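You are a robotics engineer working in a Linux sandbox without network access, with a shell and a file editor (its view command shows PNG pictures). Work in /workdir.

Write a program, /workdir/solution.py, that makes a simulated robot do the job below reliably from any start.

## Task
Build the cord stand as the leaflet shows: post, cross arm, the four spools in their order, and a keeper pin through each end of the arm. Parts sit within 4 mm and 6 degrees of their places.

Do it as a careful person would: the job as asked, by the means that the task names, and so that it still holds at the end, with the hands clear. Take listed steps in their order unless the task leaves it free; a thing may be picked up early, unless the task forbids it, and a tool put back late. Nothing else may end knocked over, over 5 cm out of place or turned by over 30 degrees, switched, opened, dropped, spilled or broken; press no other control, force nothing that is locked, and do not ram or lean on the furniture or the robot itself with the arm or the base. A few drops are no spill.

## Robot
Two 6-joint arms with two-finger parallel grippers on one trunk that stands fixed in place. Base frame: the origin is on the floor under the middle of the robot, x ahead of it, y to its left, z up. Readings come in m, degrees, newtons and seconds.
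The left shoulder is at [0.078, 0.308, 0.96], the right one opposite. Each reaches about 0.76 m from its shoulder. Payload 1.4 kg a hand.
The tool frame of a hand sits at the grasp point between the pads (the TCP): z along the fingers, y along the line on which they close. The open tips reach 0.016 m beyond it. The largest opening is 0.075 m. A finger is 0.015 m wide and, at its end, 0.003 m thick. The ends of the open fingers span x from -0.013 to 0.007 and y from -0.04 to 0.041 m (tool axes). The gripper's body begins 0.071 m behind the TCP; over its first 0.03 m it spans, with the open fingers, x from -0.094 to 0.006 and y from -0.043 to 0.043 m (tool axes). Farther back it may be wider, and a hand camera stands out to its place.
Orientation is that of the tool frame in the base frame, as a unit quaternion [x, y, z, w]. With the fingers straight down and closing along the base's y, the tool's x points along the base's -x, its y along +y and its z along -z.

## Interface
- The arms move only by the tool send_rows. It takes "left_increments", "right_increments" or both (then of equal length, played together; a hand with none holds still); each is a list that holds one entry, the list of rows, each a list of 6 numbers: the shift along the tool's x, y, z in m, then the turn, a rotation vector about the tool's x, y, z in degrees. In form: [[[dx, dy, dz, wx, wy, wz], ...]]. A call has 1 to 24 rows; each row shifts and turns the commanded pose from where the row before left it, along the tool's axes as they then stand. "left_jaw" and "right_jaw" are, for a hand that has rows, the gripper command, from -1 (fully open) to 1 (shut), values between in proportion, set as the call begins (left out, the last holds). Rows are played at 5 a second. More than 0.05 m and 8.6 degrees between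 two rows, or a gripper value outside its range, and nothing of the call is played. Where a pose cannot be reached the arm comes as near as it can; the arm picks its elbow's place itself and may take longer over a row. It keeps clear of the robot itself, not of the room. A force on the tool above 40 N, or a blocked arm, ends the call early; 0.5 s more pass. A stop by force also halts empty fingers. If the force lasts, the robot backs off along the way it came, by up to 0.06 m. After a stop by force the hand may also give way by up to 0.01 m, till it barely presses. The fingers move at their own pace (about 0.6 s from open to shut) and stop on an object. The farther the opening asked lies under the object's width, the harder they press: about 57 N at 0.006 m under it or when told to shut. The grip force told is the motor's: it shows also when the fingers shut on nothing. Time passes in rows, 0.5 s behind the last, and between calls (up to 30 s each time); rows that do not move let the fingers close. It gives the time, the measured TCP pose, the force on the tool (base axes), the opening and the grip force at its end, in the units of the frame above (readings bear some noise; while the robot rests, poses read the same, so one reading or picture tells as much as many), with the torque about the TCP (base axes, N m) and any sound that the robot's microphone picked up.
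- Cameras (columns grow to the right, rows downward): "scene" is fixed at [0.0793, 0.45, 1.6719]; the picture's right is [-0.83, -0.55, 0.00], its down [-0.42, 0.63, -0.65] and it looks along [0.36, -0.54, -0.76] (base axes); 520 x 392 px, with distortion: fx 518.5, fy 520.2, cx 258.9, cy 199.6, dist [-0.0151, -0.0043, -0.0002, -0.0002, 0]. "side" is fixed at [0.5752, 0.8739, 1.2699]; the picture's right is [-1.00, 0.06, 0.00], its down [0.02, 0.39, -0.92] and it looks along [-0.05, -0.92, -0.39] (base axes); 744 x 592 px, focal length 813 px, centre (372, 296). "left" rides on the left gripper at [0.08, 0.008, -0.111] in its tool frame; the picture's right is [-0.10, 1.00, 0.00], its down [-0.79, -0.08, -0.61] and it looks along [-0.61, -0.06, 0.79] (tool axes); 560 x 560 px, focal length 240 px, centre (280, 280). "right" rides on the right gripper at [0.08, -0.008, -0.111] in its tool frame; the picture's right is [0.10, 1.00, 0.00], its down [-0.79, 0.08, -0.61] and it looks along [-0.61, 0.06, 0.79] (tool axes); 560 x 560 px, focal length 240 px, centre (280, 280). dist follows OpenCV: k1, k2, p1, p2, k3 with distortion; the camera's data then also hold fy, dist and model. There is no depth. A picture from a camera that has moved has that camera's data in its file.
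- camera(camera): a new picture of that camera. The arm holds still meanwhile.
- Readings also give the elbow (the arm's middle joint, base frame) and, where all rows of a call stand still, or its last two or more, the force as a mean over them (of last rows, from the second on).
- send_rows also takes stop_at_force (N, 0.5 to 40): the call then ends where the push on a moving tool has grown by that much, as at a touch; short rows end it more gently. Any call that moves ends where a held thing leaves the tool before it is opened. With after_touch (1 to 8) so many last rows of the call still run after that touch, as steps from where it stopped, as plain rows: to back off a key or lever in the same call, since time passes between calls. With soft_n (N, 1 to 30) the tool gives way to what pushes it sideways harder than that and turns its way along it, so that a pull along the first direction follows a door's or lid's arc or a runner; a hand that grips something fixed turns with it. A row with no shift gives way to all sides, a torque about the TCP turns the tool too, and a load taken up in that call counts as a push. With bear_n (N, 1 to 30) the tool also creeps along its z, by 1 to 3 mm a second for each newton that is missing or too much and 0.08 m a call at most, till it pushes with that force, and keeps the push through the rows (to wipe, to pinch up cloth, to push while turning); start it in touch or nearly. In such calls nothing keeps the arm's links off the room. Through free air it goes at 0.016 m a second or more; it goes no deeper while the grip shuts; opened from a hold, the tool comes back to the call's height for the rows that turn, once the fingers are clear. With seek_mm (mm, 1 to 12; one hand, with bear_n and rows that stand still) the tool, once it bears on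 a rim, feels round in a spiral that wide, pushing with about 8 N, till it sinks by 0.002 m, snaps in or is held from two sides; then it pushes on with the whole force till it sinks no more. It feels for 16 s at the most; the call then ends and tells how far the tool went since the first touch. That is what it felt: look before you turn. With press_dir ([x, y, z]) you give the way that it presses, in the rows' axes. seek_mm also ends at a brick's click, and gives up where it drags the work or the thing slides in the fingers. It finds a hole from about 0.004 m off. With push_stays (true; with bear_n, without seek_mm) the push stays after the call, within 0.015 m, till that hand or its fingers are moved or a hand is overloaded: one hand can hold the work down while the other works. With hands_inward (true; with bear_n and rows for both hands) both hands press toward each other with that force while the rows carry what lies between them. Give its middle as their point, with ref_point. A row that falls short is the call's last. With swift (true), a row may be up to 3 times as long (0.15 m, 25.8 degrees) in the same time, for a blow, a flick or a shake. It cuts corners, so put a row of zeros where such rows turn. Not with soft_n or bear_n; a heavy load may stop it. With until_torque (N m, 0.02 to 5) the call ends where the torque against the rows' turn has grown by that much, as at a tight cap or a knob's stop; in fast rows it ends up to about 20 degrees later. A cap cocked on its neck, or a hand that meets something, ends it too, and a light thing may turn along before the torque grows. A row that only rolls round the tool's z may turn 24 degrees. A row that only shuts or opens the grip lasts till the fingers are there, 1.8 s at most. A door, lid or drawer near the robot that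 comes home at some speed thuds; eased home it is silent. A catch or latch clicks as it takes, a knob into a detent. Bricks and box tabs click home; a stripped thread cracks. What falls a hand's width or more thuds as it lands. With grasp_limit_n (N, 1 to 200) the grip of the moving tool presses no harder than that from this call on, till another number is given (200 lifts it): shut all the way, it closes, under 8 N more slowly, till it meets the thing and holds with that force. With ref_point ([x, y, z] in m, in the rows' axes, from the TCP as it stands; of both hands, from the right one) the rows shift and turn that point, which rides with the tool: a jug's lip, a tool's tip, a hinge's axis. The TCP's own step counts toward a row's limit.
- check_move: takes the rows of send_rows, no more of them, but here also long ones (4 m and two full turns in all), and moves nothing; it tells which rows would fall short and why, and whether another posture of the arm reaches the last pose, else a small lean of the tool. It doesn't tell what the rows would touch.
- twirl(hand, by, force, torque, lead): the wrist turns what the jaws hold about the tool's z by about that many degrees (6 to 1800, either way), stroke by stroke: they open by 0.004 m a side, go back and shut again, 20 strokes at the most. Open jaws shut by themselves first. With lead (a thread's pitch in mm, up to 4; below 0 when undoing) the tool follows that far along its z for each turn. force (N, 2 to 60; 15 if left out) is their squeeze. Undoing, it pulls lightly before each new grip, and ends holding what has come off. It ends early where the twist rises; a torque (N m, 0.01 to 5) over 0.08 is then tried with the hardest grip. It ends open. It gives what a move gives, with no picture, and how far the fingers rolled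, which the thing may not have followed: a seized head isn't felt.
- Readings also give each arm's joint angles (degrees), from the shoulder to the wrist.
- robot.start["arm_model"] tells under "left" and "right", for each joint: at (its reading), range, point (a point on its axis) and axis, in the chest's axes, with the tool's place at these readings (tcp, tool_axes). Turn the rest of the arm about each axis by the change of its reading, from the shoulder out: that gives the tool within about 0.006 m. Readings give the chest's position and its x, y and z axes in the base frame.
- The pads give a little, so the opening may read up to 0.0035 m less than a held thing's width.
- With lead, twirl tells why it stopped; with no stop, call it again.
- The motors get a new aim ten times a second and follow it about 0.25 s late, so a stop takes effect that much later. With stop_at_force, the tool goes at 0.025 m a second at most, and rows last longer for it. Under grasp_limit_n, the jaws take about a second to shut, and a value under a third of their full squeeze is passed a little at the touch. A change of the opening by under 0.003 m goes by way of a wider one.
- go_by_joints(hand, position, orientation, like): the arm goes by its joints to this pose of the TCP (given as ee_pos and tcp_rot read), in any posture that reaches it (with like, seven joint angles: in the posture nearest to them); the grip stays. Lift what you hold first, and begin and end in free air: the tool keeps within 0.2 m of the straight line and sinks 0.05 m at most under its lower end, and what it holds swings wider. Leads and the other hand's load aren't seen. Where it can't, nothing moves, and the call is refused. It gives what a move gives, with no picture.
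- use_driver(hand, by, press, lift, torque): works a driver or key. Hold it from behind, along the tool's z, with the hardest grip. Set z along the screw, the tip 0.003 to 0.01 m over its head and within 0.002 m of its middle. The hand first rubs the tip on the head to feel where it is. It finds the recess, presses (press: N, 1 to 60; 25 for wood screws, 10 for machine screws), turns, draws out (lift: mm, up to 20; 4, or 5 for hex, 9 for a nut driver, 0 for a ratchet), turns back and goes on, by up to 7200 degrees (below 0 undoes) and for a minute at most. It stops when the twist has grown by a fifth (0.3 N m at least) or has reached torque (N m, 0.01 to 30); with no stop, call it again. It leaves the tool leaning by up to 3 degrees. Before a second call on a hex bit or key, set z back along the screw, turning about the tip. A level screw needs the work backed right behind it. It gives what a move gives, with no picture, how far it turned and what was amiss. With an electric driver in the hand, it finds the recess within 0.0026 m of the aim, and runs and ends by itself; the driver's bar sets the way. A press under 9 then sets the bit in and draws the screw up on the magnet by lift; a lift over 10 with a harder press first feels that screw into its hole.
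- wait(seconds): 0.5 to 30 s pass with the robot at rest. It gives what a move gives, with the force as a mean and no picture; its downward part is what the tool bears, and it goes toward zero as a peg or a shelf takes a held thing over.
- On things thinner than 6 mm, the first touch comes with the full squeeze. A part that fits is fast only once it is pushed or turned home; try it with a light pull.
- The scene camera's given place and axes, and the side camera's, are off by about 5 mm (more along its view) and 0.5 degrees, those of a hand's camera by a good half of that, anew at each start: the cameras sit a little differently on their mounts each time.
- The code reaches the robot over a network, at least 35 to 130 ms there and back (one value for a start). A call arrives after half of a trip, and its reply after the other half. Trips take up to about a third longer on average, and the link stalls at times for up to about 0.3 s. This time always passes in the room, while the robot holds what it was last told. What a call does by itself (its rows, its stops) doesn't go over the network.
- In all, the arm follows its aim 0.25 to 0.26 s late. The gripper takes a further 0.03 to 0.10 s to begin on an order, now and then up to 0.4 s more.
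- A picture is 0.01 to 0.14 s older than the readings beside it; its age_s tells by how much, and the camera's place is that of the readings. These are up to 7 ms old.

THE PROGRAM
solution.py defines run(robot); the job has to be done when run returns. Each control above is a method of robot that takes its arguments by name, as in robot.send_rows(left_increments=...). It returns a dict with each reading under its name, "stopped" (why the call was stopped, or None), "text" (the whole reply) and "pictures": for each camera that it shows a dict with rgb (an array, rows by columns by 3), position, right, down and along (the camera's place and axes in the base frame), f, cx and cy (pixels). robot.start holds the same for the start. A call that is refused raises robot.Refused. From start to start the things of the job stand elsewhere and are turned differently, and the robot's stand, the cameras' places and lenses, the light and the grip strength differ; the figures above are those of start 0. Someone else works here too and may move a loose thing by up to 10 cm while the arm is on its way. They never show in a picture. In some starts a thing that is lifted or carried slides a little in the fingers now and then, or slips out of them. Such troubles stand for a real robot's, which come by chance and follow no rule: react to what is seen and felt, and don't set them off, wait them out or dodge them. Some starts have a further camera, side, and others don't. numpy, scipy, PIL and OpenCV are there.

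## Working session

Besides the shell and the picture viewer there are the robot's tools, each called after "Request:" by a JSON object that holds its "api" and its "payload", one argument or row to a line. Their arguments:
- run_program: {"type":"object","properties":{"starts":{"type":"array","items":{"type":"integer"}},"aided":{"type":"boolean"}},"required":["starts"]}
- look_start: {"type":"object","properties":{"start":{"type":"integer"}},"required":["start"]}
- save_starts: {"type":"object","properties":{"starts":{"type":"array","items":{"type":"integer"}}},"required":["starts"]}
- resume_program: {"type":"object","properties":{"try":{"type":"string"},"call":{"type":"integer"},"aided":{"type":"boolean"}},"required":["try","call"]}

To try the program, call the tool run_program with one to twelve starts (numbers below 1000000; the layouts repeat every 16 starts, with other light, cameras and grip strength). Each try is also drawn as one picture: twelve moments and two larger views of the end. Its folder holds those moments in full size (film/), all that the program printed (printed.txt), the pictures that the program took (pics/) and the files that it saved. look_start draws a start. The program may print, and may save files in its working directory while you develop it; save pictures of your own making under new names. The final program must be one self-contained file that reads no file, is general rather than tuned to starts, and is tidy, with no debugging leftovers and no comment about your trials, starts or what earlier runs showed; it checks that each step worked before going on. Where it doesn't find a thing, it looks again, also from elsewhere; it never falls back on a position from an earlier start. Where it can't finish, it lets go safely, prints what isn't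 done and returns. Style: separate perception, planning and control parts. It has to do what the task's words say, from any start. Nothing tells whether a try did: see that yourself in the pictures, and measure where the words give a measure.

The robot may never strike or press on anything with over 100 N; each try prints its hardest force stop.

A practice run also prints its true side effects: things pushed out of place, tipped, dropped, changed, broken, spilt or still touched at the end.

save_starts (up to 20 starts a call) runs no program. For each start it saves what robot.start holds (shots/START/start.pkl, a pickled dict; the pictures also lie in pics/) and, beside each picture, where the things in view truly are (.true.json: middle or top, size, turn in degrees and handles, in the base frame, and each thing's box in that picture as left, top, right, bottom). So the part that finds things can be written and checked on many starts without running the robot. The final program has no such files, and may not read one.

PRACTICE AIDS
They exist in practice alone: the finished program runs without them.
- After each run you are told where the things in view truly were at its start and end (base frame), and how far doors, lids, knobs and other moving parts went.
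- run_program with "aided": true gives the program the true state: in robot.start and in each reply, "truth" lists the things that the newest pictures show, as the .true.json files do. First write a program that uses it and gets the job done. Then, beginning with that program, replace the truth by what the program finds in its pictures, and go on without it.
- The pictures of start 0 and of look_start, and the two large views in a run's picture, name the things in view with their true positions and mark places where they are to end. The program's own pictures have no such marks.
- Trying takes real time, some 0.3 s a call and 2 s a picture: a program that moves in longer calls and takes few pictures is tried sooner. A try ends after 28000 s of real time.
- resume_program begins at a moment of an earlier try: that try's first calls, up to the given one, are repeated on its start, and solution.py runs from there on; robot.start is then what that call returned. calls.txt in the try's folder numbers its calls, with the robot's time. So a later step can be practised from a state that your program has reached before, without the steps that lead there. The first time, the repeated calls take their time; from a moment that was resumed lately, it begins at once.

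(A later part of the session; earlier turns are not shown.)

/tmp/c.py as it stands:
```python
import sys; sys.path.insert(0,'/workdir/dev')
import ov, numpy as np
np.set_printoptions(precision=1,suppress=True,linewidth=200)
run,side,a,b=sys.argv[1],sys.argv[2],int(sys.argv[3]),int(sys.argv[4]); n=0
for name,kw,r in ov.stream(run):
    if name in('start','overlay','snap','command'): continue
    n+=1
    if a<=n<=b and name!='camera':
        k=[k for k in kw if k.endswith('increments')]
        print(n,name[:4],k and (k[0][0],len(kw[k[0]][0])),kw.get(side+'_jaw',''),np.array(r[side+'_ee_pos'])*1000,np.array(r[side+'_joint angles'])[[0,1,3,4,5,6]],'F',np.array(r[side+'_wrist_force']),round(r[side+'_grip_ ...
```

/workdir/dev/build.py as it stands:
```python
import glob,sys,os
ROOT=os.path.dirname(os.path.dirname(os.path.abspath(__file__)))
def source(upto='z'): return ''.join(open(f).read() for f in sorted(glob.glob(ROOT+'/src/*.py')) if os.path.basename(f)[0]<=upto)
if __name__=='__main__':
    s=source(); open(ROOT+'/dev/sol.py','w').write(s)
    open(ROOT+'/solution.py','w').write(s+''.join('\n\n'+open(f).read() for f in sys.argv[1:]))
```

Request:
{"api": "run_program", "payload": {
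  "starts": [193,194,195,196,197,198,199,200,201,202,203,204]
}}

```text
start 193: the program ran to its end; ended at 682 s after 338 calls; force stops 0; side effects: none; picture: runs/032_start193/film.png
truly, at the start (base frame, m): stand post middle [0.4, -0.175, 0.811], turned -90.0 degrees; cross arm middle [0.527, -0.272, 0.768], turned -85.0 degrees; black cord spool middle [0.328, -0.045, 0.764], turned 109.0 degrees; red cord spool middle [0.309, 0.096, 0.764], turned -125.0 degrees; green cord spool middle [0.572, 0.036, 0.773], turned -27.0 degrees; blue cord spool middle [0.345, 0.257, 0.769], turned 22.0 degrees; keeper pin middle [0.423, -0.221, 0.756], turned 45.0 degrees; keeper pin middle [0.319, -0.268, 0.759], turned 45.0 degrees; stand foot middle [0.435, -0.025, 0.767], turned -90.0 degrees; blue work board middle [0.475, -0.025, 0.756], turned -90.0 degrees
truly, at the end (base frame, m): stand post middle [0.435, -0.025, 0.819], turned -90.0 degrees; cross arm middle [0.435, -0.025, 0.881], turned -91.0 degrees; black cord spool middle [0.435, 0.012, 0.887], turned 89.0 degrees; red cord spool middle [0.435, -0.062, 0.887], turned -91.0 degrees; green cord spool middle [0.436, 0.053, 0.887], turned -91.0 degrees; blue cord spool middle [0.434, -0.102, 0.887], turned -91.0 degrees; keeper pin middle [0.436, 0.086, 0.891], turned 156.0 degrees; keeper pin middle [0.434, -0.136, 0.891], turned 55.0 degrees
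The cord stand is built.

start 194: the program ran to its end; ended at 693 s after 347 calls; force stops 0; side effects: none; picture: runs/032_start194/film.png
truly, at the start (base frame, m): stand post middle [0.4, -0.125, 0.811], turned -90.0 degrees; cross arm middle [0.311, -0.123, 0.759], turned 100.0 degrees; black cord spool middle [0.392, 0.332, 0.774], turned 139.0 degrees; red cord spool middle [0.311, 0.187, 0.764], turned -2.0 degrees; green cord spool middle [0.59, 0.294, 0.773], turned -86.0 degrees; blue cord spool middle [0.305, 0.109, 0.764], turned 158.0 degrees; keeper pin middle [0.329, 0.048, 0.759], turned 105.0 degrees; keeper pin middle [0.329, -0.322, 0.759], turned 54.0 degrees; stand foot middle [0.435, 0.025, 0.767], turned -90.0 degrees; blue work board middle [0.475, 0.025, 0.756], turned -90.0 degrees
truly, at the end (base frame, m): stand post middle [0.435, 0.025, 0.819], turned -90.0 degrees; cross arm middle [0.436, 0.025, 0.881], turned 89.0 degrees; black cord spool middle [0.436, 0.062, 0.887], turned 89.0 degrees; red cord spool middle [0.435, -0.012, 0.887], turned 89.0 degrees; green cord spool middle [0.436, 0.103, 0.887], turned -91.0 degrees; blue cord spool middle [0.435, -0.052, 0.887], turned 89.0 degrees; keeper pin middle [0.434, -0.085, 0.891], turned 117.0 degrees; keeper pin middle [0.437, 0.137, 0.891], turned 31.0 degrees
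Trying again (red spool): a part has been moved.
The cord stand is built.

start 195: the program ran to its end; ended at 819 s after 451 calls; force stops 0; side effects: none; picture: runs/032_start195/film.png
truly, at the start (base frame, m): stand post middle [0.35, -0.125, 0.811], turned -90.0 degrees; cross arm middle [0.534, -0.097, 0.768], turned 101.0 degrees; black cord spool middle [0.559, 0.362, 0.768], turned -139.0 degrees; red cord spool middle [0.597, 0.22, 0.764], turned 25.0 degrees; green cord spool middle [0.248, -0.017, 0.764], turned -83.0 degrees; blue cord spool middle [0.576, 0.082, 0.764], turned 129.0 degrees; keeper pin middle [0.432, -0.173, 0.756], turned -12.0 degrees; keeper pin middle [0.304, -0.341, 0.759], turned -171.0 degrees; stand foot middle [0.385, 0.025, 0.767], turned -90.0 degrees; blue work board middle [0.425, 0.025, 0.756], turned -90.0 degrees
truly, at the end (base frame, m): stand post middle [0.385, 0.025, 0.819], turned -91.0 degrees; cross arm middle [0.385, 0.025, 0.881], turned 91.0 degrees; black cord spool middle [0.385, 0.062, 0.887], turned 91.0 degrees; red cord spool middle [0.386, -0.012, 0.887], turned -89.0 degrees; green cord spool middle [0.384, 0.102, 0.887], turned -89.0 degrees; blue cord spool middle [0.386, -0.052, 0.887], turned 91.0 degrees; keeper pin middle [0.384, 0.136, 0.891], turned 160.0 degrees; keeper pin middle [0.386, -0.085, 0.891], turned -154.0 degrees
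Trying again (right keeper pin): the keeper pin did not enter.
The cord stand is built.

start 196: the program ran to its end; ended at 828 s after 416 calls; force stops 0; side effects: none; picture: runs/032_start196/film.png
truly, at the start (base frame, m): stand post middle [0.35, -0.125, 0.811], turned -90.0 degrees; cross arm middle [0.555, -0.085, 0.766], turned 57.0 degrees; black cord spool middle [0.283, 0.312, 0.768], turned 161.0 degrees; red cord spool middle [0.517, 0.071, 0.773], turned 83.0 degrees; green cord spool middle [0.257, 0.236, 0.764], turned 117.0 degrees; blue cord spool middle [0.368, 0.17, 0.773], turned -162.0 degrees; keeper pin middle [0.438, -0.083, 0.755], turned -76.0 degrees; keeper pin middle [0.253, -0.266, 0.759], turned -71.0 degrees; stand foot middle [0.385, 0.025, 0.767], turned -90.0 degrees; blue work board middle [0.425, 0.025, 0.756], turned -90.0 degrees
truly, at the end (base frame, m): stand post middle [0.385, 0.025, 0.819], turned -91.0 degrees; cross arm middle [0.385, 0.025, 0.881], turned 90.0 degrees; black cord spool middle [0.385, 0.062, 0.887], turned 90.0 degrees; red cord spool middle [0.385, -0.012, 0.887], turned 90.0 degrees; green cord spool middle [0.385, 0.104, 0.887], turned 89.0 degrees; blue cord spool middle [0.385, -0.052, 0.887], turned 90.0 degrees; keeper pin middle [0.385, -0.086, 0.891], turned 169.0 degrees; keeper pin middle [0.386, 0.136, 0.891], turned 124.0 degrees
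Trying again (blue spool): stopped in row 10 (right hand): the held thing left the tool; the commanded pose is now the measured one.
Trying again (right keeper pin): stopped in row 15 (left hand): the held thing left the tool; the commanded pose is now the measured one.
The cord stand is built.

start 197: the program ran to its end; ended at 711 s after 364 calls; force stops 0; side effects: none; picture: runs/032_start197/film.png
truly, at the start (base frame, m): stand post middle [0.4, -0.275, 0.811], turned -90.0 degrees; cross arm middle [0.615, -0.153, 0.764], turned -49.0 degrees; black cord spool middle [0.607, 0.156, 0.768], turned -142.0 degrees; red cord spool middle [0.371, 0.019, 0.773], turned -158.0 degrees; green cord spool middle [0.319, -0.053, 0.764], turned -1.0 degrees; blue cord spool middle [0.365, 0.229, 0.768], turned 119.0 degrees; keeper pin middle [0.415, -0.239, 0.756], turned 112.0 degrees; keeper pin middle [0.341, -0.381, 0.759], turned -29.0 degrees; stand foot middle [0.435, -0.125, 0.767], turned -90.0 degrees; blue work board middle [0.475, -0.125, 0.756], turned -90.0 degrees
truly, at the end (base frame, m): stand post middle [0.435, -0.125, 0.819], turned -90.0 degrees; cross arm middle [0.435, -0.125, 0.881], turned -90.0 degrees; black cord spool middle [0.435, -0.088, 0.887], turned 90.0 degrees; red cord spool middle [0.435, -0.162, 0.887], turned -90.0 degrees; green cord spool middle [0.435, -0.047, 0.887], turned 90.0 degrees; blue cord spool middle [0.435, -0.202, 0.887], turned 90.0 degrees; keeper pin middle [0.435, -0.014, 0.891], turned -178.0 degrees; keeper pin middle [0.436, -0.236, 0.891], turned 5.0 degrees
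Trying again (black spool): the black spool lies otherwise than planned.
The cord stand is built.

start 198: the program ran to its end; ended at 751 s after 362 calls; force stops 0; side effects: none; picture: runs/032_start198/film.png
truly, at the start (base frame, m): stand post middle [0.35, -0.175, 0.811], turned -90.0 degrees; cross arm middle [0.564, -0.26, 0.765], turned -136.0 degrees; black cord spool middle [0.558, 0.098, 0.768], turned -6.0 degrees; red cord spool middle [0.259, 0.012, 0.764], turned 146.0 degrees; green cord spool middle [0.322, 0.169, 0.773], turned -66.0 degrees; blue cord spool middle [0.641, 0.184, 0.764], turned -60.0 degrees; keeper pin middle [0.389, -0.209, 0.755], turned 136.0 degrees; keeper pin middle [0.315, -0.279, 0.755], turned -141.0 degrees; stand foot middle [0.385, -0.025, 0.767], turned -90.0 degrees; blue work board middle [0.425, -0.025, 0.756], turned -90.0 degrees
truly, at the end (base frame, m): stand post middle [0.385, -0.025, 0.819], turned -90.0 degrees; cross arm middle [0.385, -0.025, 0.881], turned -90.0 degrees; black cord spool middle [0.386, 0.012, 0.887], turned -90.0 degrees; red cord spool middle [0.385, -0.062, 0.887], turned 90.0 degrees; green cord spool middle [0.386, 0.053, 0.887], turned -90.0 degrees; blue cord spool middle [0.385, -0.102, 0.887], turned -90.0 degrees; keeper pin middle [0.386, 0.087, 0.891], turned -1.0 degrees; keeper pin middle [0.384, -0.135, 0.891], turned -160.0 degrees
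Trying again (cross arm): the cross arm lies otherwise than planned.
Trying again (red spool): the right arm was stopped: out of reach.
The cord stand is built.

start 199: the program ran to its end; ended at 680 s after 356 calls; force stops 0; side effects: none; picture: runs/032_start199/film.png
truly, at the start (base frame, m): stand post middle [0.45, -0.125, 0.811], turned -90.0 degrees; cross arm middle [0.662, -0.11, 0.764], turned -99.0 degrees; black cord spool middle [0.456, 0.467, 0.765], turned -143.0 degrees; red cord spool middle [0.498, 0.27, 0.773], turned 38.0 degrees; green cord spool middle [0.363, 0.132, 0.764], turned 131.0 degrees; blue cord spool middle [0.487, 0.189, 0.773], turned 58.0 degrees; keeper pin middle [0.542, -0.231, 0.755], turned -168.0 degrees; keeper pin middle [0.454, -0.287, 0.755], turned 60.0 degrees; stand foot middle [0.485, 0.025, 0.767], turned -90.0 degrees; blue work board middle [0.525, 0.025, 0.756], turned -90.0 degrees
truly, at the end (base frame, m): stand post middle [0.485, 0.025, 0.819], turned -90.0 degrees; cross arm middle [0.485, 0.025, 0.881], turned -89.0 degrees; black cord spool middle [0.485, 0.062, 0.887], turned 91.0 degrees; red cord spool middle [0.486, -0.012, 0.887], turned -89.0 degrees; green cord spool middle [0.485, 0.102, 0.887], turned 91.0 degrees; blue cord spool middle [0.486, -0.053, 0.887], turned -90.0 degrees; keeper pin middle [0.487, -0.086, 0.891], turned 169.0 degrees; keeper pin middle [0.484, 0.137, 0.891], turned 91.0 degrees
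The cord stand is built.

start 200: the program ran to its end; ended at 737 s after 379 calls; force stops 0; side effects: none; picture: runs/032_start200/film.png
truly, at the start (base frame, m): stand post middle [0.35, -0.125, 0.811], turned -90.0 degrees; cross arm middle [0.612, -0.085, 0.759], turned 94.0 degrees; black cord spool middle [0.38, 0.155, 0.773], turned -102.0 degrees; red cord spool middle [0.542, 0.403, 0.764], turned -116.0 degrees; green cord spool middle [0.327, 0.233, 0.773], turned -117.0 degrees; blue cord spool middle [0.599, 0.11, 0.764], turned -38.0 degrees; keeper pin middle [0.404, -0.215, 0.756], turned -164.0 degrees; keeper pin middle [0.263, -0.272, 0.759], turned -76.0 degrees; stand foot middle [0.385, 0.025, 0.767], turned -90.0 degrees; blue work board middle [0.425, 0.025, 0.756], turned -90.0 degrees
truly, at the end (base frame, m): stand post middle [0.385, 0.025, 0.819], turned -89.0 degrees; cross arm middle [0.385, 0.025, 0.881], turned 91.0 degrees; black cord spool middle [0.384, 0.062, 0.887], turned -89.0 degrees; red cord spool middle [0.386, -0.012, 0.887], turned 91.0 degrees; green cord spool middle [0.383, 0.103, 0.887], turned 91.0 degrees; blue cord spool middle [0.386, -0.052, 0.887], turned -89.0 degrees; keeper pin middle [0.383, 0.136, 0.891], turned 48.0 degrees; keeper pin middle [0.387, -0.086, 0.891], turned -100.0 degrees
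Trying again (left keeper pin): stopped in row 9 (right hand): the held thing left the tool; the commanded pose is now the measured one.
The cord stand is built.

start 201: the program ran to its end; ended at 812 s after 442 calls; force stops 0; side effects: none; picture: runs/032_start201/film.png
truly, at the start (base frame, m): stand post middle [0.35, -0.075, 0.811], turned -90.0 degrees; cross arm middle [0.486, -0.221, 0.768], turned -116.0 degrees; black cord spool middle [0.354, 0.456, 0.76], turned -69.0 degrees; red cord spool middle [0.506, 0.387, 0.773], turned -23.0 degrees; green cord spool middle [0.401, 0.256, 0.774], turned 114.0 degrees; blue cord spool middle [0.583, 0.213, 0.764], turned -147.0 degrees; keeper pin middle [0.35, -0.15, 0.769], turned -90.0 degrees; keeper pin middle [0.3, -0.187, 0.759], turned 101.0 degrees; stand foot middle [0.385, 0.075, 0.767], turned -90.0 degrees; blue work board middle [0.425, 0.075, 0.756], turned -90.0 degrees
truly, at the end (base frame, m): stand post middle [0.385, 0.075, 0.819], turned -90.0 degrees; cross arm middle [0.386, 0.075, 0.881], turned -91.0 degrees; black cord spool middle [0.386, 0.112, 0.887], turned 89.0 degrees; red cord spool middle [0.385, 0.038, 0.887], turned -91.0 degrees; green cord spool middle [0.387, 0.152, 0.887], turned 90.0 degrees; blue cord spool middle [0.385, -0.002, 0.887], turned 89.0 degrees; keeper pin middle [0.387, 0.186, 0.891], turned -73.0 degrees; keeper pin middle [0.384, -0.036, 0.891], turned 93.0 degrees
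Trying again (left keeper pin): stopped in row 13 (right hand): the held thing left the tool; the commanded pose is now the measured one.
Trying again (left keeper pin): the keeper pin lies otherwise than planned.
Trying again (left keeper pin): the keeper pin lies otherwise than planned.
Trying again (left keeper pin): the keeper pin can't be reached.
The cord stand is built.

start 202: the program ran to its end; ended at 997 s after 443 calls; force stops 0; side effects: none; picture: runs/032_start202/film.png
truly, at the start (base frame, m): stand post middle [0.45, -0.075, 0.811], turned -90.0 degrees; cross arm middle [0.621, -0.049, 0.768], turned 111.0 degrees; black cord spool middle [0.367, 0.053, 0.764], turned 113.0 degrees; red cord spool middle [0.612, 0.297, 0.773], turned 110.0 degrees; green cord spool middle [0.544, 0.406, 0.771], turned -80.0 degrees; blue cord spool middle [0.687, 0.197, 0.76], turned -109.0 degrees; keeper pin middle [0.468, -0.109, 0.755], turned 107.0 degrees; keeper pin middle [0.577, -0.233, 0.755], turned 125.0 degrees; stand foot middle [0.485, 0.075, 0.767], turned -90.0 degrees; blue work board middle [0.525, 0.075, 0.756], turned -90.0 degrees
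truly, at the end (base frame, m): stand post middle [0.485, 0.075, 0.819], turned -89.0 degrees; cross arm middle [0.485, 0.075, 0.881], turned 91.0 degrees; black cord spool middle [0.484, 0.112, 0.887], turned 91.0 degrees; red cord spool middle [0.486, 0.038, 0.887], turned -89.0 degrees; green cord spool middle [0.484, 0.153, 0.887], turned 91.0 degrees; blue cord spool middle [0.486, -0.002, 0.887], turned 91.0 degrees; keeper pin middle [0.483, 0.186, 0.891], turned 44.0 degrees; keeper pin middle [0.487, -0.035, 0.891], turned 4.0 degrees
truly, parts that move: brown mailer right front ear turns from 90 (shut) to 0 (open) degrees: -0 at the start, -0 to -0 on the way, -0 at the end; brown mailer front wall turns from 90 (shut) to 0 (open) degrees: 0 at the start, 0 to 0 on the way, 0 at the end
The cord stand is built.

start 203: the program ran to its end; ended at 389 s after 202 calls; force stops 0; side effects: none; picture: runs/032_start203/film.png
truly, at the start (base frame, m): stand post middle [0.45, -0.225, 0.811], turned -90.0 degrees; cross arm middle [0.667, -0.256, 0.764], turned -47.0 degrees; black cord spool middle [0.594, 0.101, 0.773], turned -22.0 degrees; red cord spool middle [0.355, 0.042, 0.764], turned -137.0 degrees; green cord spool middle [0.36, 0.13, 0.764], turned 68.0 degrees; blue cord spool middle [0.497, 0.239, 0.773], turned -95.0 degrees; keeper pin middle [0.38, -0.212, 0.759], turned -161.0 degrees; keeper pin middle [0.357, -0.374, 0.759], turned 125.0 degrees; stand foot middle [0.485, -0.075, 0.767], turned -90.0 degrees; blue work board middle [0.525, -0.075, 0.756], turned -90.0 degrees
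truly, at the end (base frame, m): stand post middle [0.485, -0.075, 0.819], turned -90.0 degrees; cross arm middle [0.485, -0.075, 0.881], turned -90.0 degrees; black cord spool middle [0.822, 0.168, 0.765], turned -77.0 degrees; red cord spool middle [0.485, -0.113, 0.887], turned -90.0 degrees; green cord spool middle [0.36, 0.13, 0.764], turned 68.0 degrees; blue cord spool middle [0.497, 0.239, 0.773], turned -95.0 degrees; keeper pin middle [0.38, -0.212, 0.759], turned -161.0 degrees; keeper pin middle [0.357, -0.374, 0.759], turned 125.0 degrees
truly, parts that move: brown mailer left front ear turns from 90 (shut) to 0 (open) degrees: -0 at the start, -0 to -0 on the way, -0 at the end
Trying again (black spool): stopped in row 22 (left hand): the held thing left the tool; the commanded pose is now the measured one.
Trying again (black spool): the black spool can't be reached.
Trying again (black spool): the black spool can't be reached.
Trying again (black spool): the black spool can't be reached.
Trying again (black spool): the black spool can't be reached.
Trying again (black spool): the black spool can't be reached.
Trying again (black spool): the black spool can't be reached.
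Trying again (black spool): the black spool can't be reached.
Trying again (black spool): the black spool can't be reached.
Trying again (black spool): the black spool can't be reached.
Trying again (black spool): the black spool can't be reached.
Trying again (black spool): the black spool can't be reached.
Giving up: the black spool can't be reached.
Not in place: black spool, blue spool, green spool, right keeper pin, left keeper pin.

start 204: the program ran to its end; ended at 755 s after 363 calls; force stops 0; side effects: none; picture: runs/032_start204/film.png
truly, at the start (base frame, m): stand post middle [0.35, -0.075, 0.811], turned -90.0 degrees; cross arm middle [0.56, -0.007, 0.764], turned -102.0 degrees; black cord spool middle [0.265, 0.228, 0.764], turned -162.0 degrees; red cord spool middle [0.347, 0.27, 0.773], turned -29.0 degrees; green cord spool middle [0.455, 0.411, 0.773], turned 176.0 degrees; blue cord spool middle [0.425, 0.257, 0.773], turned 36.0 degrees; keeper pin middle [0.364, -0.123, 0.755], turned -151.0 degrees; keeper pin middle [0.3, -0.214, 0.759], turned -175.0 degrees; stand foot middle [0.385, 0.075, 0.767], turned -90.0 degrees; blue work board middle [0.425, 0.075, 0.756], turned -90.0 degrees
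truly, at the end (base frame, m): stand post middle [0.385, 0.075, 0.819], turned -89.0 degrees; cross arm middle [0.385, 0.075, 0.881], turned -90.0 degrees; black cord spool middle [0.385, 0.112, 0.887], turned 90.0 degrees; red cord spool middle [0.385, 0.038, 0.887], turned -90.0 degrees; green cord spool middle [0.385, 0.153, 0.887], turned 90.0 degrees; blue cord spool middle [0.385, -0.002, 0.887], turned -90.0 degrees; keeper pin middle [0.385, 0.185, 0.891], turned 11.0 degrees; keeper pin middle [0.386, -0.036, 0.891], turned 140.0 degrees
truly, parts that move: brown mailer right front ear turns from 90 (shut) to 0 (open) degrees: -0 at the start, -0 to -0 on the way, -0 at the end; brown mailer front wall turns from 90 (shut) to 0 (open) degrees: 0 at the start, 0 to 0 on the way, 0 at the end
Trying again (cross arm): the keeper pin lies otherwise than planned.
The cord stand is built.
```

```bash
cd /workdir && grep -E "TROUBLE|text|REFUSED|not in seat|reversed" runs/032_start203/notes.txt | cut -c1-260 | head -20; for s in 193 194 195 196 197 198 199 200 201 202 204; do echo == $s; grep -E "not in seat|reversed" runs/032_start$s/notes.txt | cut -c1-120; done
```

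```text
[147  304s p46] text stopped in row 22 (left hand): the held thing left the tool; the commanded pose is now the measured one heard: thud
[147  304s p46] TROUBLE stopped in row 22 (left hand): the held thing left the tool; the commanded pose is now the measured one
[151  306s p48] TROUBLE the black spool can't be reached
[166  347s p55] TROUBLE the black spool can't be reached
[170  351s p58] TROUBLE the black spool can't be reached
[174  355s p61] TROUBLE the black spool can't be reached
[178  360s p64] TROUBLE the black spool can't be reached
[182  364s p67] TROUBLE the black spool can't be reached
[184  364s p69] TROUBLE the black spool can't be reached
[188  369s p72] TROUBLE the black spool can't be reached
[190  369s p74] TROUBLE the black spool can't be reached
[192  369s p76] TROUBLE the black spool can't be reached
[196  376s p79] TROUBLE the black spool can't be reached
[200  380s p82] TROUBLE the black spool can't be reached
== 193
== 194
[329  651s p107]       reversed 0.71 0.35
[332  654s p109]       reversed 0.66 0.47
== 195
[243  495s p84]       reversed 0.72 0.37
[274  534s p98]       reversed 0.71 0.34
[281  544s p100]       reversed 0.71 0.35
[334  607s p124]       reversed 0.69 0.33
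[361  653s p134]       reversed 0.64 0.45
[375  669s p142]       reversed 0.7 0.47
[394  693s p150]       reversed 0.68 0.54
[426  761s p160]       reversed 0.66 0.52
[437  776s p164]       reversed 0.7 0.57
== 196
== 197
== 198
== 199
== 200
[260  517s p86]       reversed 0.72 0.3
[268  528s p88]       reversed 0.71 0.33
[277  535s p94]       reversed 0.69 0.34
[285  546s p96]       reversed 0.69 0.33
== 201
== 202
[298  693s p89]       reversed 0.64 0.56
[373  861s p111]       reversed 0.61 0
== 204
[309  644s p107]       reversed 0.72 0.49
```

View /workdir/runs/032_start203/film.png

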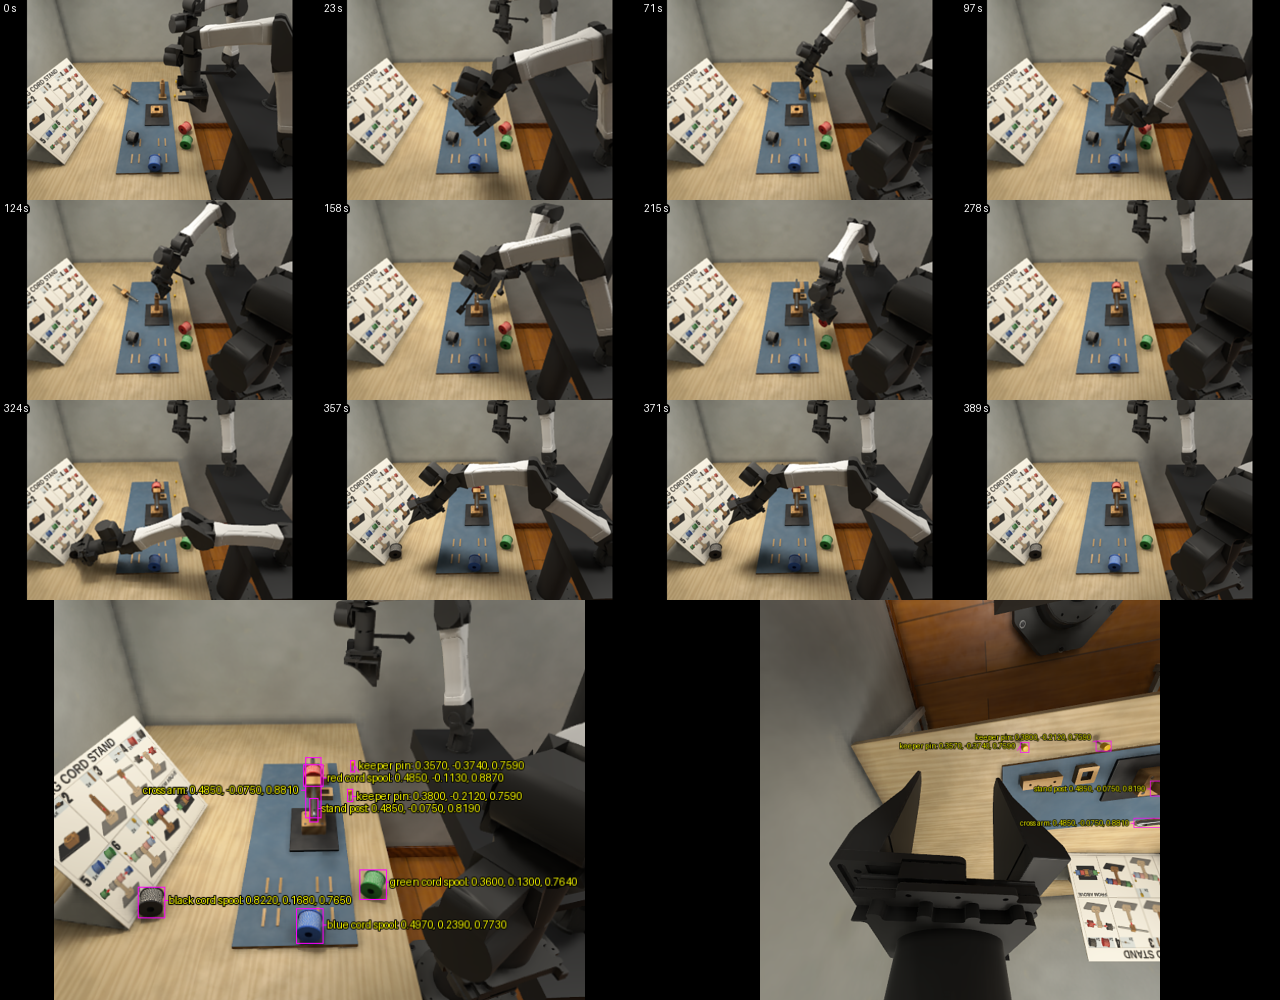

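```bash
cd /workdir && python /tmp/c.py 032_start203 left 138 150 2>&1 | cut -c1-220; grep -n "def route" -B2 -A60 src/g_plan.py | head -150
```

```text
138 send ('l', 2)  [565.2  99.  836.1] [21.5 43.6 82.4 17.3 90.4  3.6] F [-0.4  0.4 -0.1] 64
140 send ('l', 9)  [578.3  97.3 805.5] [21.2 50.5 76.6 18.  90.3  3. ] F [-1.2  0.6 -1.2] 64
142 send ('l', 7)  [589.5  91.7 786.8] [21.2 55.7 71.  19.2 89.9  2.9] F [-1.1 -0.2  0.2] 64
143 send ('l', 5)  [590.1  92.6 787.3] [21.1 55.7 70.9 19.2 89.9  2.9] F [-0.6  1.3 -1.1] 64
144 send ('l', 5)  [590.3  91.  786.3] [21.3 55.9 70.8 18.9 89.9  2.9] F [-1.6  0.8 -0.3] 64
145 send ('l', 4) 1.0 [591.1  91.6 786.9] [21.2 55.9 70.8 18.9 89.9  2.9] F [-1.  -0.4  0.7] 42
146 send ('l', 10)  [592.8  92.9 834.3] [21.  51.7 67.5 25.9 89.9  2.9] F [-0.2 -1.7  0.1] 42
147 send ('l', 24)  [471.9  90.8 927. ] [ 33.   16.8 144.4 -56.1  92.3 -75.3] F [-0.3  0.6 -0.8] 0
148 go_b []  [471.4  91.7 924.9] [ 33.   16.6 144.4 -55.2  92.3 -75.4] F [0.  0.9 0.5] 0
149 send ('l', 4) 1.0 [471.4  91.7 925. ] [ 33.   16.6 144.4 -55.2  92.3 -75.4] F [-0.6 -0.3  0.6] 0
```

```bash
cd /workdir && cat src/h_arm.py
```

```text
# ============================================================================
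# CONTROL
# ============================================================================

class Arm:
    """Drives one arm. Its joints are soft and stick, so the command leads them by their friction."""

    # Per joint: a constant, and a part that grows with the torque of the arm's weight.
    FRICTION = np.array([[0.44, 0.30, 0.57, 0.53, 0.65, 0.59], [0, 0.15, 0.08, 0.46, 0.25, 0]]) * DEG
    DROOP = np.array([[0, 0.04, -0.15, -0.07, 0.02, 0], [0, -0.05, 0, -0.26, -0.67, -0.45]]) * DEG
    STIFFNESS = np.array([80.0, 80, 80, 10, 10, 10])
    STILL = np.array([0.04, 0.04, 0.05, 0.09, 0.11, 0.2]) * DEG
    FAST, SLOW = 0.030, 0.008

    def __init__(self, robot, body, bodies):
        self.robot, self.body, self.bodies = robot, body, bodies
        self.learned, self.command = np.zeros((2, 6)), None

    def _lead(self, q):
        """How far the command has to lead each joint when that turns backward, and forward."""
        torque = self.body.chain.weight_torque(q)
        friction = self.FRICTION[0] + self.FRICTION[1] * np.abs(torque)
        return self.DROOP[0] + self.DROOP[1] * torque + np.outer([-1, 1], friction) + self.learned

    def _read(self, reply):
        for body in self.bodies.values():
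            body.read(reply)

    def _anchor(self):
        """Rows count from the commanded pose, so set that to a known one where the arm stands."""
        T = self.body.chain.fk(self.body.motors + self._lead(self.body.q).mean(0))
        try:
            self._read(self.robot.go_by_joints(hand=self.body.side, position=T[:3, 3].tolist(),
                                               orientation=Rotation.from_matrix(T[:3, :3]).as_quat().tolist()))
        except self.robot.Refused:
            pass
        self.command = T

    def _send(self, poses, **options):
        """Command these poses one after another; Trouble if the robot stops or falls short."""
        side, rows, last = self.body.side, [], self.command
        for T in poses:
            x = gap(last, T)
            count = int(max(norm(x[:3]) / 0.047, norm(x[3:]) / (8.2 * DEG))) + 1
            between = nudge(last, np.linspace(0, 1, count + 1)[:, None] * x)
            rows += (gap(between[:-1], between[1:]) / np.repeat([1, DEG], 3)).tolist()
            last = T
        for first in range(0, len(rows), 24):
            self.command = None
            try:
                reply = self.robot.send_rows(**{side + "_increments": [rows[first:first + 24]]}, **options)
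            except self.robot.Refused as refusal:
                raise Trouble(f"a move of the {side} arm was refused: {refusal}") from refusal
            self._read(reply)
            if "commanded pose is now the measured one" in f"{reply['stopped']} {reply['text']}":
                raise Blocked(reply["stopped"] or f"the {side} arm was blocked")
            if reply["stopped"] or "out of reach" in reply["text"]:
                raise Trouble(f"the {side} arm was stopped: {reply['stopped'] or 'out of reach'}")
        self.command = last

    def follow(self, path, pace=FAST, push=None, touching=False):
        """Go through true joint angles at a pace (m a row), slowly near both ends.

        push is a force and the point of the tool frame at which the hand is to exert it.
        """
        body = self.body
        if self.command is None:
            self._anchor()
        path = np.vstack([body.q, path])
        if np.isnan(path).any():
            raise Trouble("a pose is out of reach")
        steps = gap(body.chain.fk(path[:-1]), body.chain.fk(path[1:]))
        length = np.r_[0, np.cumsum(np.maximum(norm(steps[:, :3]), 0.28 * norm(steps[:, 3:])) + 1e-9)]
        along = np.linspace(0, length[-1], 200)
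        rows = np.cumsum(along[1] / np.minimum(pace, self.SLOW + 0.4 * np.minimum(along, along[::-1])))
        marks = np.interp(np.linspace(0, rows[-1], int(rows[-1]) + 2)[1:], rows, along)
        at, way, commands = body.q.copy(), np.zeros(6), []
        for q in np.stack([np.interp(marks, length, column) for column in path.T], 1):
            moves = np.abs(q - at) > self.STILL
            way[moves], at[moves] = np.sign(q - at)[moves], q[moves]
            aim = at - body.model.bend(body.torque(at), np.where(way == 0, body.slack, way))
            torque = -body.load_torque(at)
            if push is not None:
                torque += push[0] @ body.chain.jacobian(at, push[1])[:3]
            lead = self._lead(at)
            middle = aim + lead.mean(0) + torque / self.STIFFNESS
            commands.append(middle + way * (lead[1] - lead[0]) / 2)
        before = body.motors
        self._send(body.chain.fk(np.array(commands + commands[-1:] * 3 + [middle])))
        if not touching and push is None:
            self._learn(aim - body.motors, way, np.abs(body.motors - before) < self.STILL)

    def _learn(self, short, way, stuck):
        """Adapt the lead to how far each joint fell short; more than friction explains calls for a new anchor."""
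        if np.abs(short).max() > 1.6 * DEG:
            self.learned, self.command = np.zeros((2, 6)), None
            note("ANCHOR", short / DEG)
            return
        gain = np.where(stuck, 0.8, np.where(np.abs(short) > 0.4 * DEG, 0.5, 0.2))
        change = np.array([way < 0, way > 0]) * gain * np.clip(short, -0.7 * DEG, 0.7 * DEG)
        self.learned = np.clip(0.93 * self.learned + change, -0.9 * DEG, 0.9 * DEG)

    def straight(self, T, pace=SLOW, **options):
        self.follow(self.body.model.ik(line(self.body.tool.T, T)[1:]), pace, **options)

    def reach(self, T, within, point=ORIGIN, free=ORIGIN, tries=4):
        """Go straight to a pose and correct till a point of the tool is there. Along free, less care is taken."""
        for _ in range(tries):
            miss = apply(self.body.tool.T, point) - apply(T, point)
            miss -= 0.7 * free * (miss @ free)
            if norm(miss) < within and norm(gap(self.body.tool.T, T)[3:]) < 1.2 * DEG:
                return
            self.straight(T)

    def jaws(self, opening):
        """Open the fingers so far, or shut them for 0."""
        if self.command is None:
            self._anchor()
        jaw = float(np.clip(1 - 2 * opening / WIDEST, -1, 1))
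        self._send([self.command] * 4, **{self.body.side + "_jaw": jaw}, grasp_limit_n=200)
```

```bash
cd /workdir && python dev/final.py && wc -l solution.py && python -m py_compile solution.py && (python -m pyflakes solution.py 2>/dev/null || true); grep -nE "note\(|open\(|pickle|truth|start [0-9]|\.json|print\(" solution.py; diff v/final_5.py solution.py | head -300
```

```text
2866 lines
never read: ['_', '_arm', '_pin', '_post', '_spool']
2866 solution.py
2814:                print(f"Trying again ({seat.name}): {trouble}.")
2864:        print(f"Giving up: {trouble}.")
2866:    print("Not in place: " + ", ".join(job.undone()) + "." if job.undone() else "The cord stand is built.")
987c987
<     return Kind("arm", arm_shape(), 0.12, turn(2, [0, 180]), rests)
---
>     return Kind("arm", arm_shape(), 0.12, turn(2, [0, 180]), rests, steady=3)
1142c1142
<         level = np.minimum(world.heights, 0)[::2, ::2, None] + height
---
>         level = np.where(world.stuffs == PLATE, world.heights, np.minimum(world.heights, 0))[::2, ::2, None] + height
1445a1446,1447
>             if share is not None and share < 0.72 and part in self.world.pins:
>                 share = self._or_reversed(views, part, share, doubts[1:])
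1449a1452,1460
>     def _or_reversed(self, views, pin, share, doubts):
>         """A pin's head looks the same both ways: turn a held pin round if it then fits clearly better."""
>         before, T = (pin.T, pin.cov), pose(spin(1, np.pi) @ pin.T[:3, :3], pin.T[:3, 3])
>         other = refit(views, pin, self.world.things(), T, doubts, 10) or 0
>         if other > max(share + 0.1, FITS):
>             return other
>         pin.T, pin.cov = before
>         return share
> 
1477c1488
<             results.append((share * (length > 30), trial.T, cov))
---
>             results.append((share * (length > 30), trial, cov))
1480,1483c1491,1496
<         share, T, cov = max(results, key=lambda result: result[0])
<         if share > 0.55:
<             part.T, part.cov, part.parent, part.state = T, cov, seat.base, "built"
<         return share > 0.55
---
>         share, trial, cov = max(results, key=lambda result: result[0])
>         doubtful = share < 0.72 and part.kind.round
>         if share < 0.55 or doubtful and Finder(self.world, views, part).colours(trial) < 0:
>             return False
>         part.T, part.cov, part.parent, part.state = trial.T, cov, seat.base, "built"
>         return True
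1591c1604,1611
<     def _post():
---
>     def _shallow(height, tilt, past):
>         """For a long part that lies: a grip about at a height, with the pads only so far past its axis."""
>         tip, _, half_width, _ = FINGER[-1]
>         along, across = np.cos(tilt * DEG), np.sin(tilt * DEG)
>         end = (half_width * abs(along) - past) * np.sign(across), 0, height - 1.3 * half_width * abs(across) * along
>         return pose(p=np.array(end) * MM), tilt, (0, 0, tip)
> 
>     def _post(self):
1593a1614,1615
>         for height, tilt, sign in itertools.product((30, 62, 85), range(30, 151, 15), (1, -1)):
>             yield *self._shallow(height, sign * tilt, 8), 2 * POST_HALF, 1.5, height > 50
1596a1619
>         """By the hub's sides or the rod; only to carry it, with the fingertips on the rod or the hub's ends."""
1598,1599c1621,1622
<             width = HUB_TOP if roll % 180 else 2 * HUB_HALF
<             yield shift(z=20 * MM) @ turn(0, roll), tilt, (-2, 0, 2), width, abs(tilt) / 150, roll == 0
---
>             width, height = HUB_TOP if roll % 180 else 2 * HUB_HALF, 12 if roll == 180 else 20
>             yield shift(z=height * MM) @ turn(0, roll), tilt, (-2, 0, 2), width, abs(tilt) / 150, roll == 0
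1602a1626,1630
>         for x, roll, tilt in itertools.product((-90, 90), range(0, 360, 45), (-40, -20, 0, 20, 40)):
>             frame = shift(x * MM, 0, ROD_HEIGHT * MM) @ turn(0, roll)
>             yield frame, tilt, (-1, 0, 11), 2 * ROD_RADIUS, 4, False
>         for y, tilt in itertools.product((-9, 9), range(5, 360, 10)):
>             yield shift(0, y * MM, 7 * MM) @ turn(2, 90), tilt, (0, 0, 11), 2 * HUB_HALF, 2.5, False
1614,1617c1642,1643
<     @staticmethod
<     def _pin():
<         """By the head, or by the shaft. If the pin lies, the pads reach only a little past its axis."""
<         tip, _, half_width, _ = FINGER[-1]
---
>     def _pin(self):
>         """By the head; or, only to carry it, by the shaft."""
1620,1623c1646,1647
<             along, across = np.cos(tilt * DEG), np.sin(tilt * DEG)
<             for up, past, cost in ((0, 5, 0.2), (3, 5, 0.5), (-20, 4, 2.5)) if abs(across) > 0.6 else ():
<                 end = np.array([(half_width * abs(along) - past) * np.sign(across), 0,
<                                 up - 1.3 * half_width * abs(across) * along])
---
>             slant = np.cos(tilt * DEG) ** 2
>             for up, past, cost in ((0, 5, 0.2), (3, 5, 0.5), (-20, 4, 2.5)) if slant < 0.64 else ():
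1625c1649
<                 yield pose(p=end * MM), tilt, (0, 0, tip), width, cost + along ** 2, up >= 0
---
>                 yield *self._shallow(up, tilt, past), width, cost + slant, up >= 0
1992a2017,2023
>     def still_fits(self, part, visit, tool):
>         """Whether a visit also serves for this corrected tool pose. The fingers may graze a floor."""
>         change, fingers = gap(visit.tool, tool), finger_probes(visit.opening)
>         way_in = moved(tool, np.linspace(0, 1, 8)[:, None] * visit.away)
>         return (norm(change[:3]) < 6 * MM and norm(change[3:]) < 8 * DEG
>                 and clearance(apply(way_in, fingers), self.obstacles(part), 0.15) > -GRAZE)
> 
2091c2122
<         """Free, level places on the board and the poses in which the part can be left there."""
---
>         """Poses in which a part can be left on free, level places of the board; the long arm also behind it."""
2094,2095c2125,2127
<         choices = list(itertools.product((-0.09, -0.03, 0.03, 0.085), np.arange(-0.30, 0.31, 0.04),
<                                          part.kind.rests[:part.kind.steady], range(0, 360, 30)))
---
>         choices = list(itertools.product((-0.09, -0.03, 0.03, 0.085) + (0.16,) * (part is world.arm),
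>                                          np.arange(-0.30, 0.31, 0.04), part.kind.rests[:part.kind.steady],
>                                          range(0, 360, 30)))
2100,2101c2132,2134
<             wider = points + 8 * MM * unit(points - points.mean(0))
<             if np.abs(world.ground(wider) - world.board.T[2, 3]).max() < 1 * MM:
---
>             outward = points - points.mean(0)
>             ground = world.ground(points + 8 * MM * unit(outward))
>             if ground.max() < min(ground[norm(outward) < 0.045].min(), world.board.T[2, 3]) + 1 * MM:
2105c2138
<             if len(places) == 60:
---
>             if len(places) == (60 if part.kind.round else 240):
2442,2443c2475
<             change = gap(leg.take.tool, tool)
<             if norm(change[:3]) > 6 * MM or norm(change[3:]) > 8 * DEG:
---
>             if not self.planner.still_fits(part, leg.take, tool):
2496,2497c2528
<         change = gap(leg.give.tool, tool)
<         if norm(change[:3]) > 6 * MM or norm(change[3:]) > 8 * DEG:
---
>         if not self.planner.still_fits(part, leg.give, tool):
```

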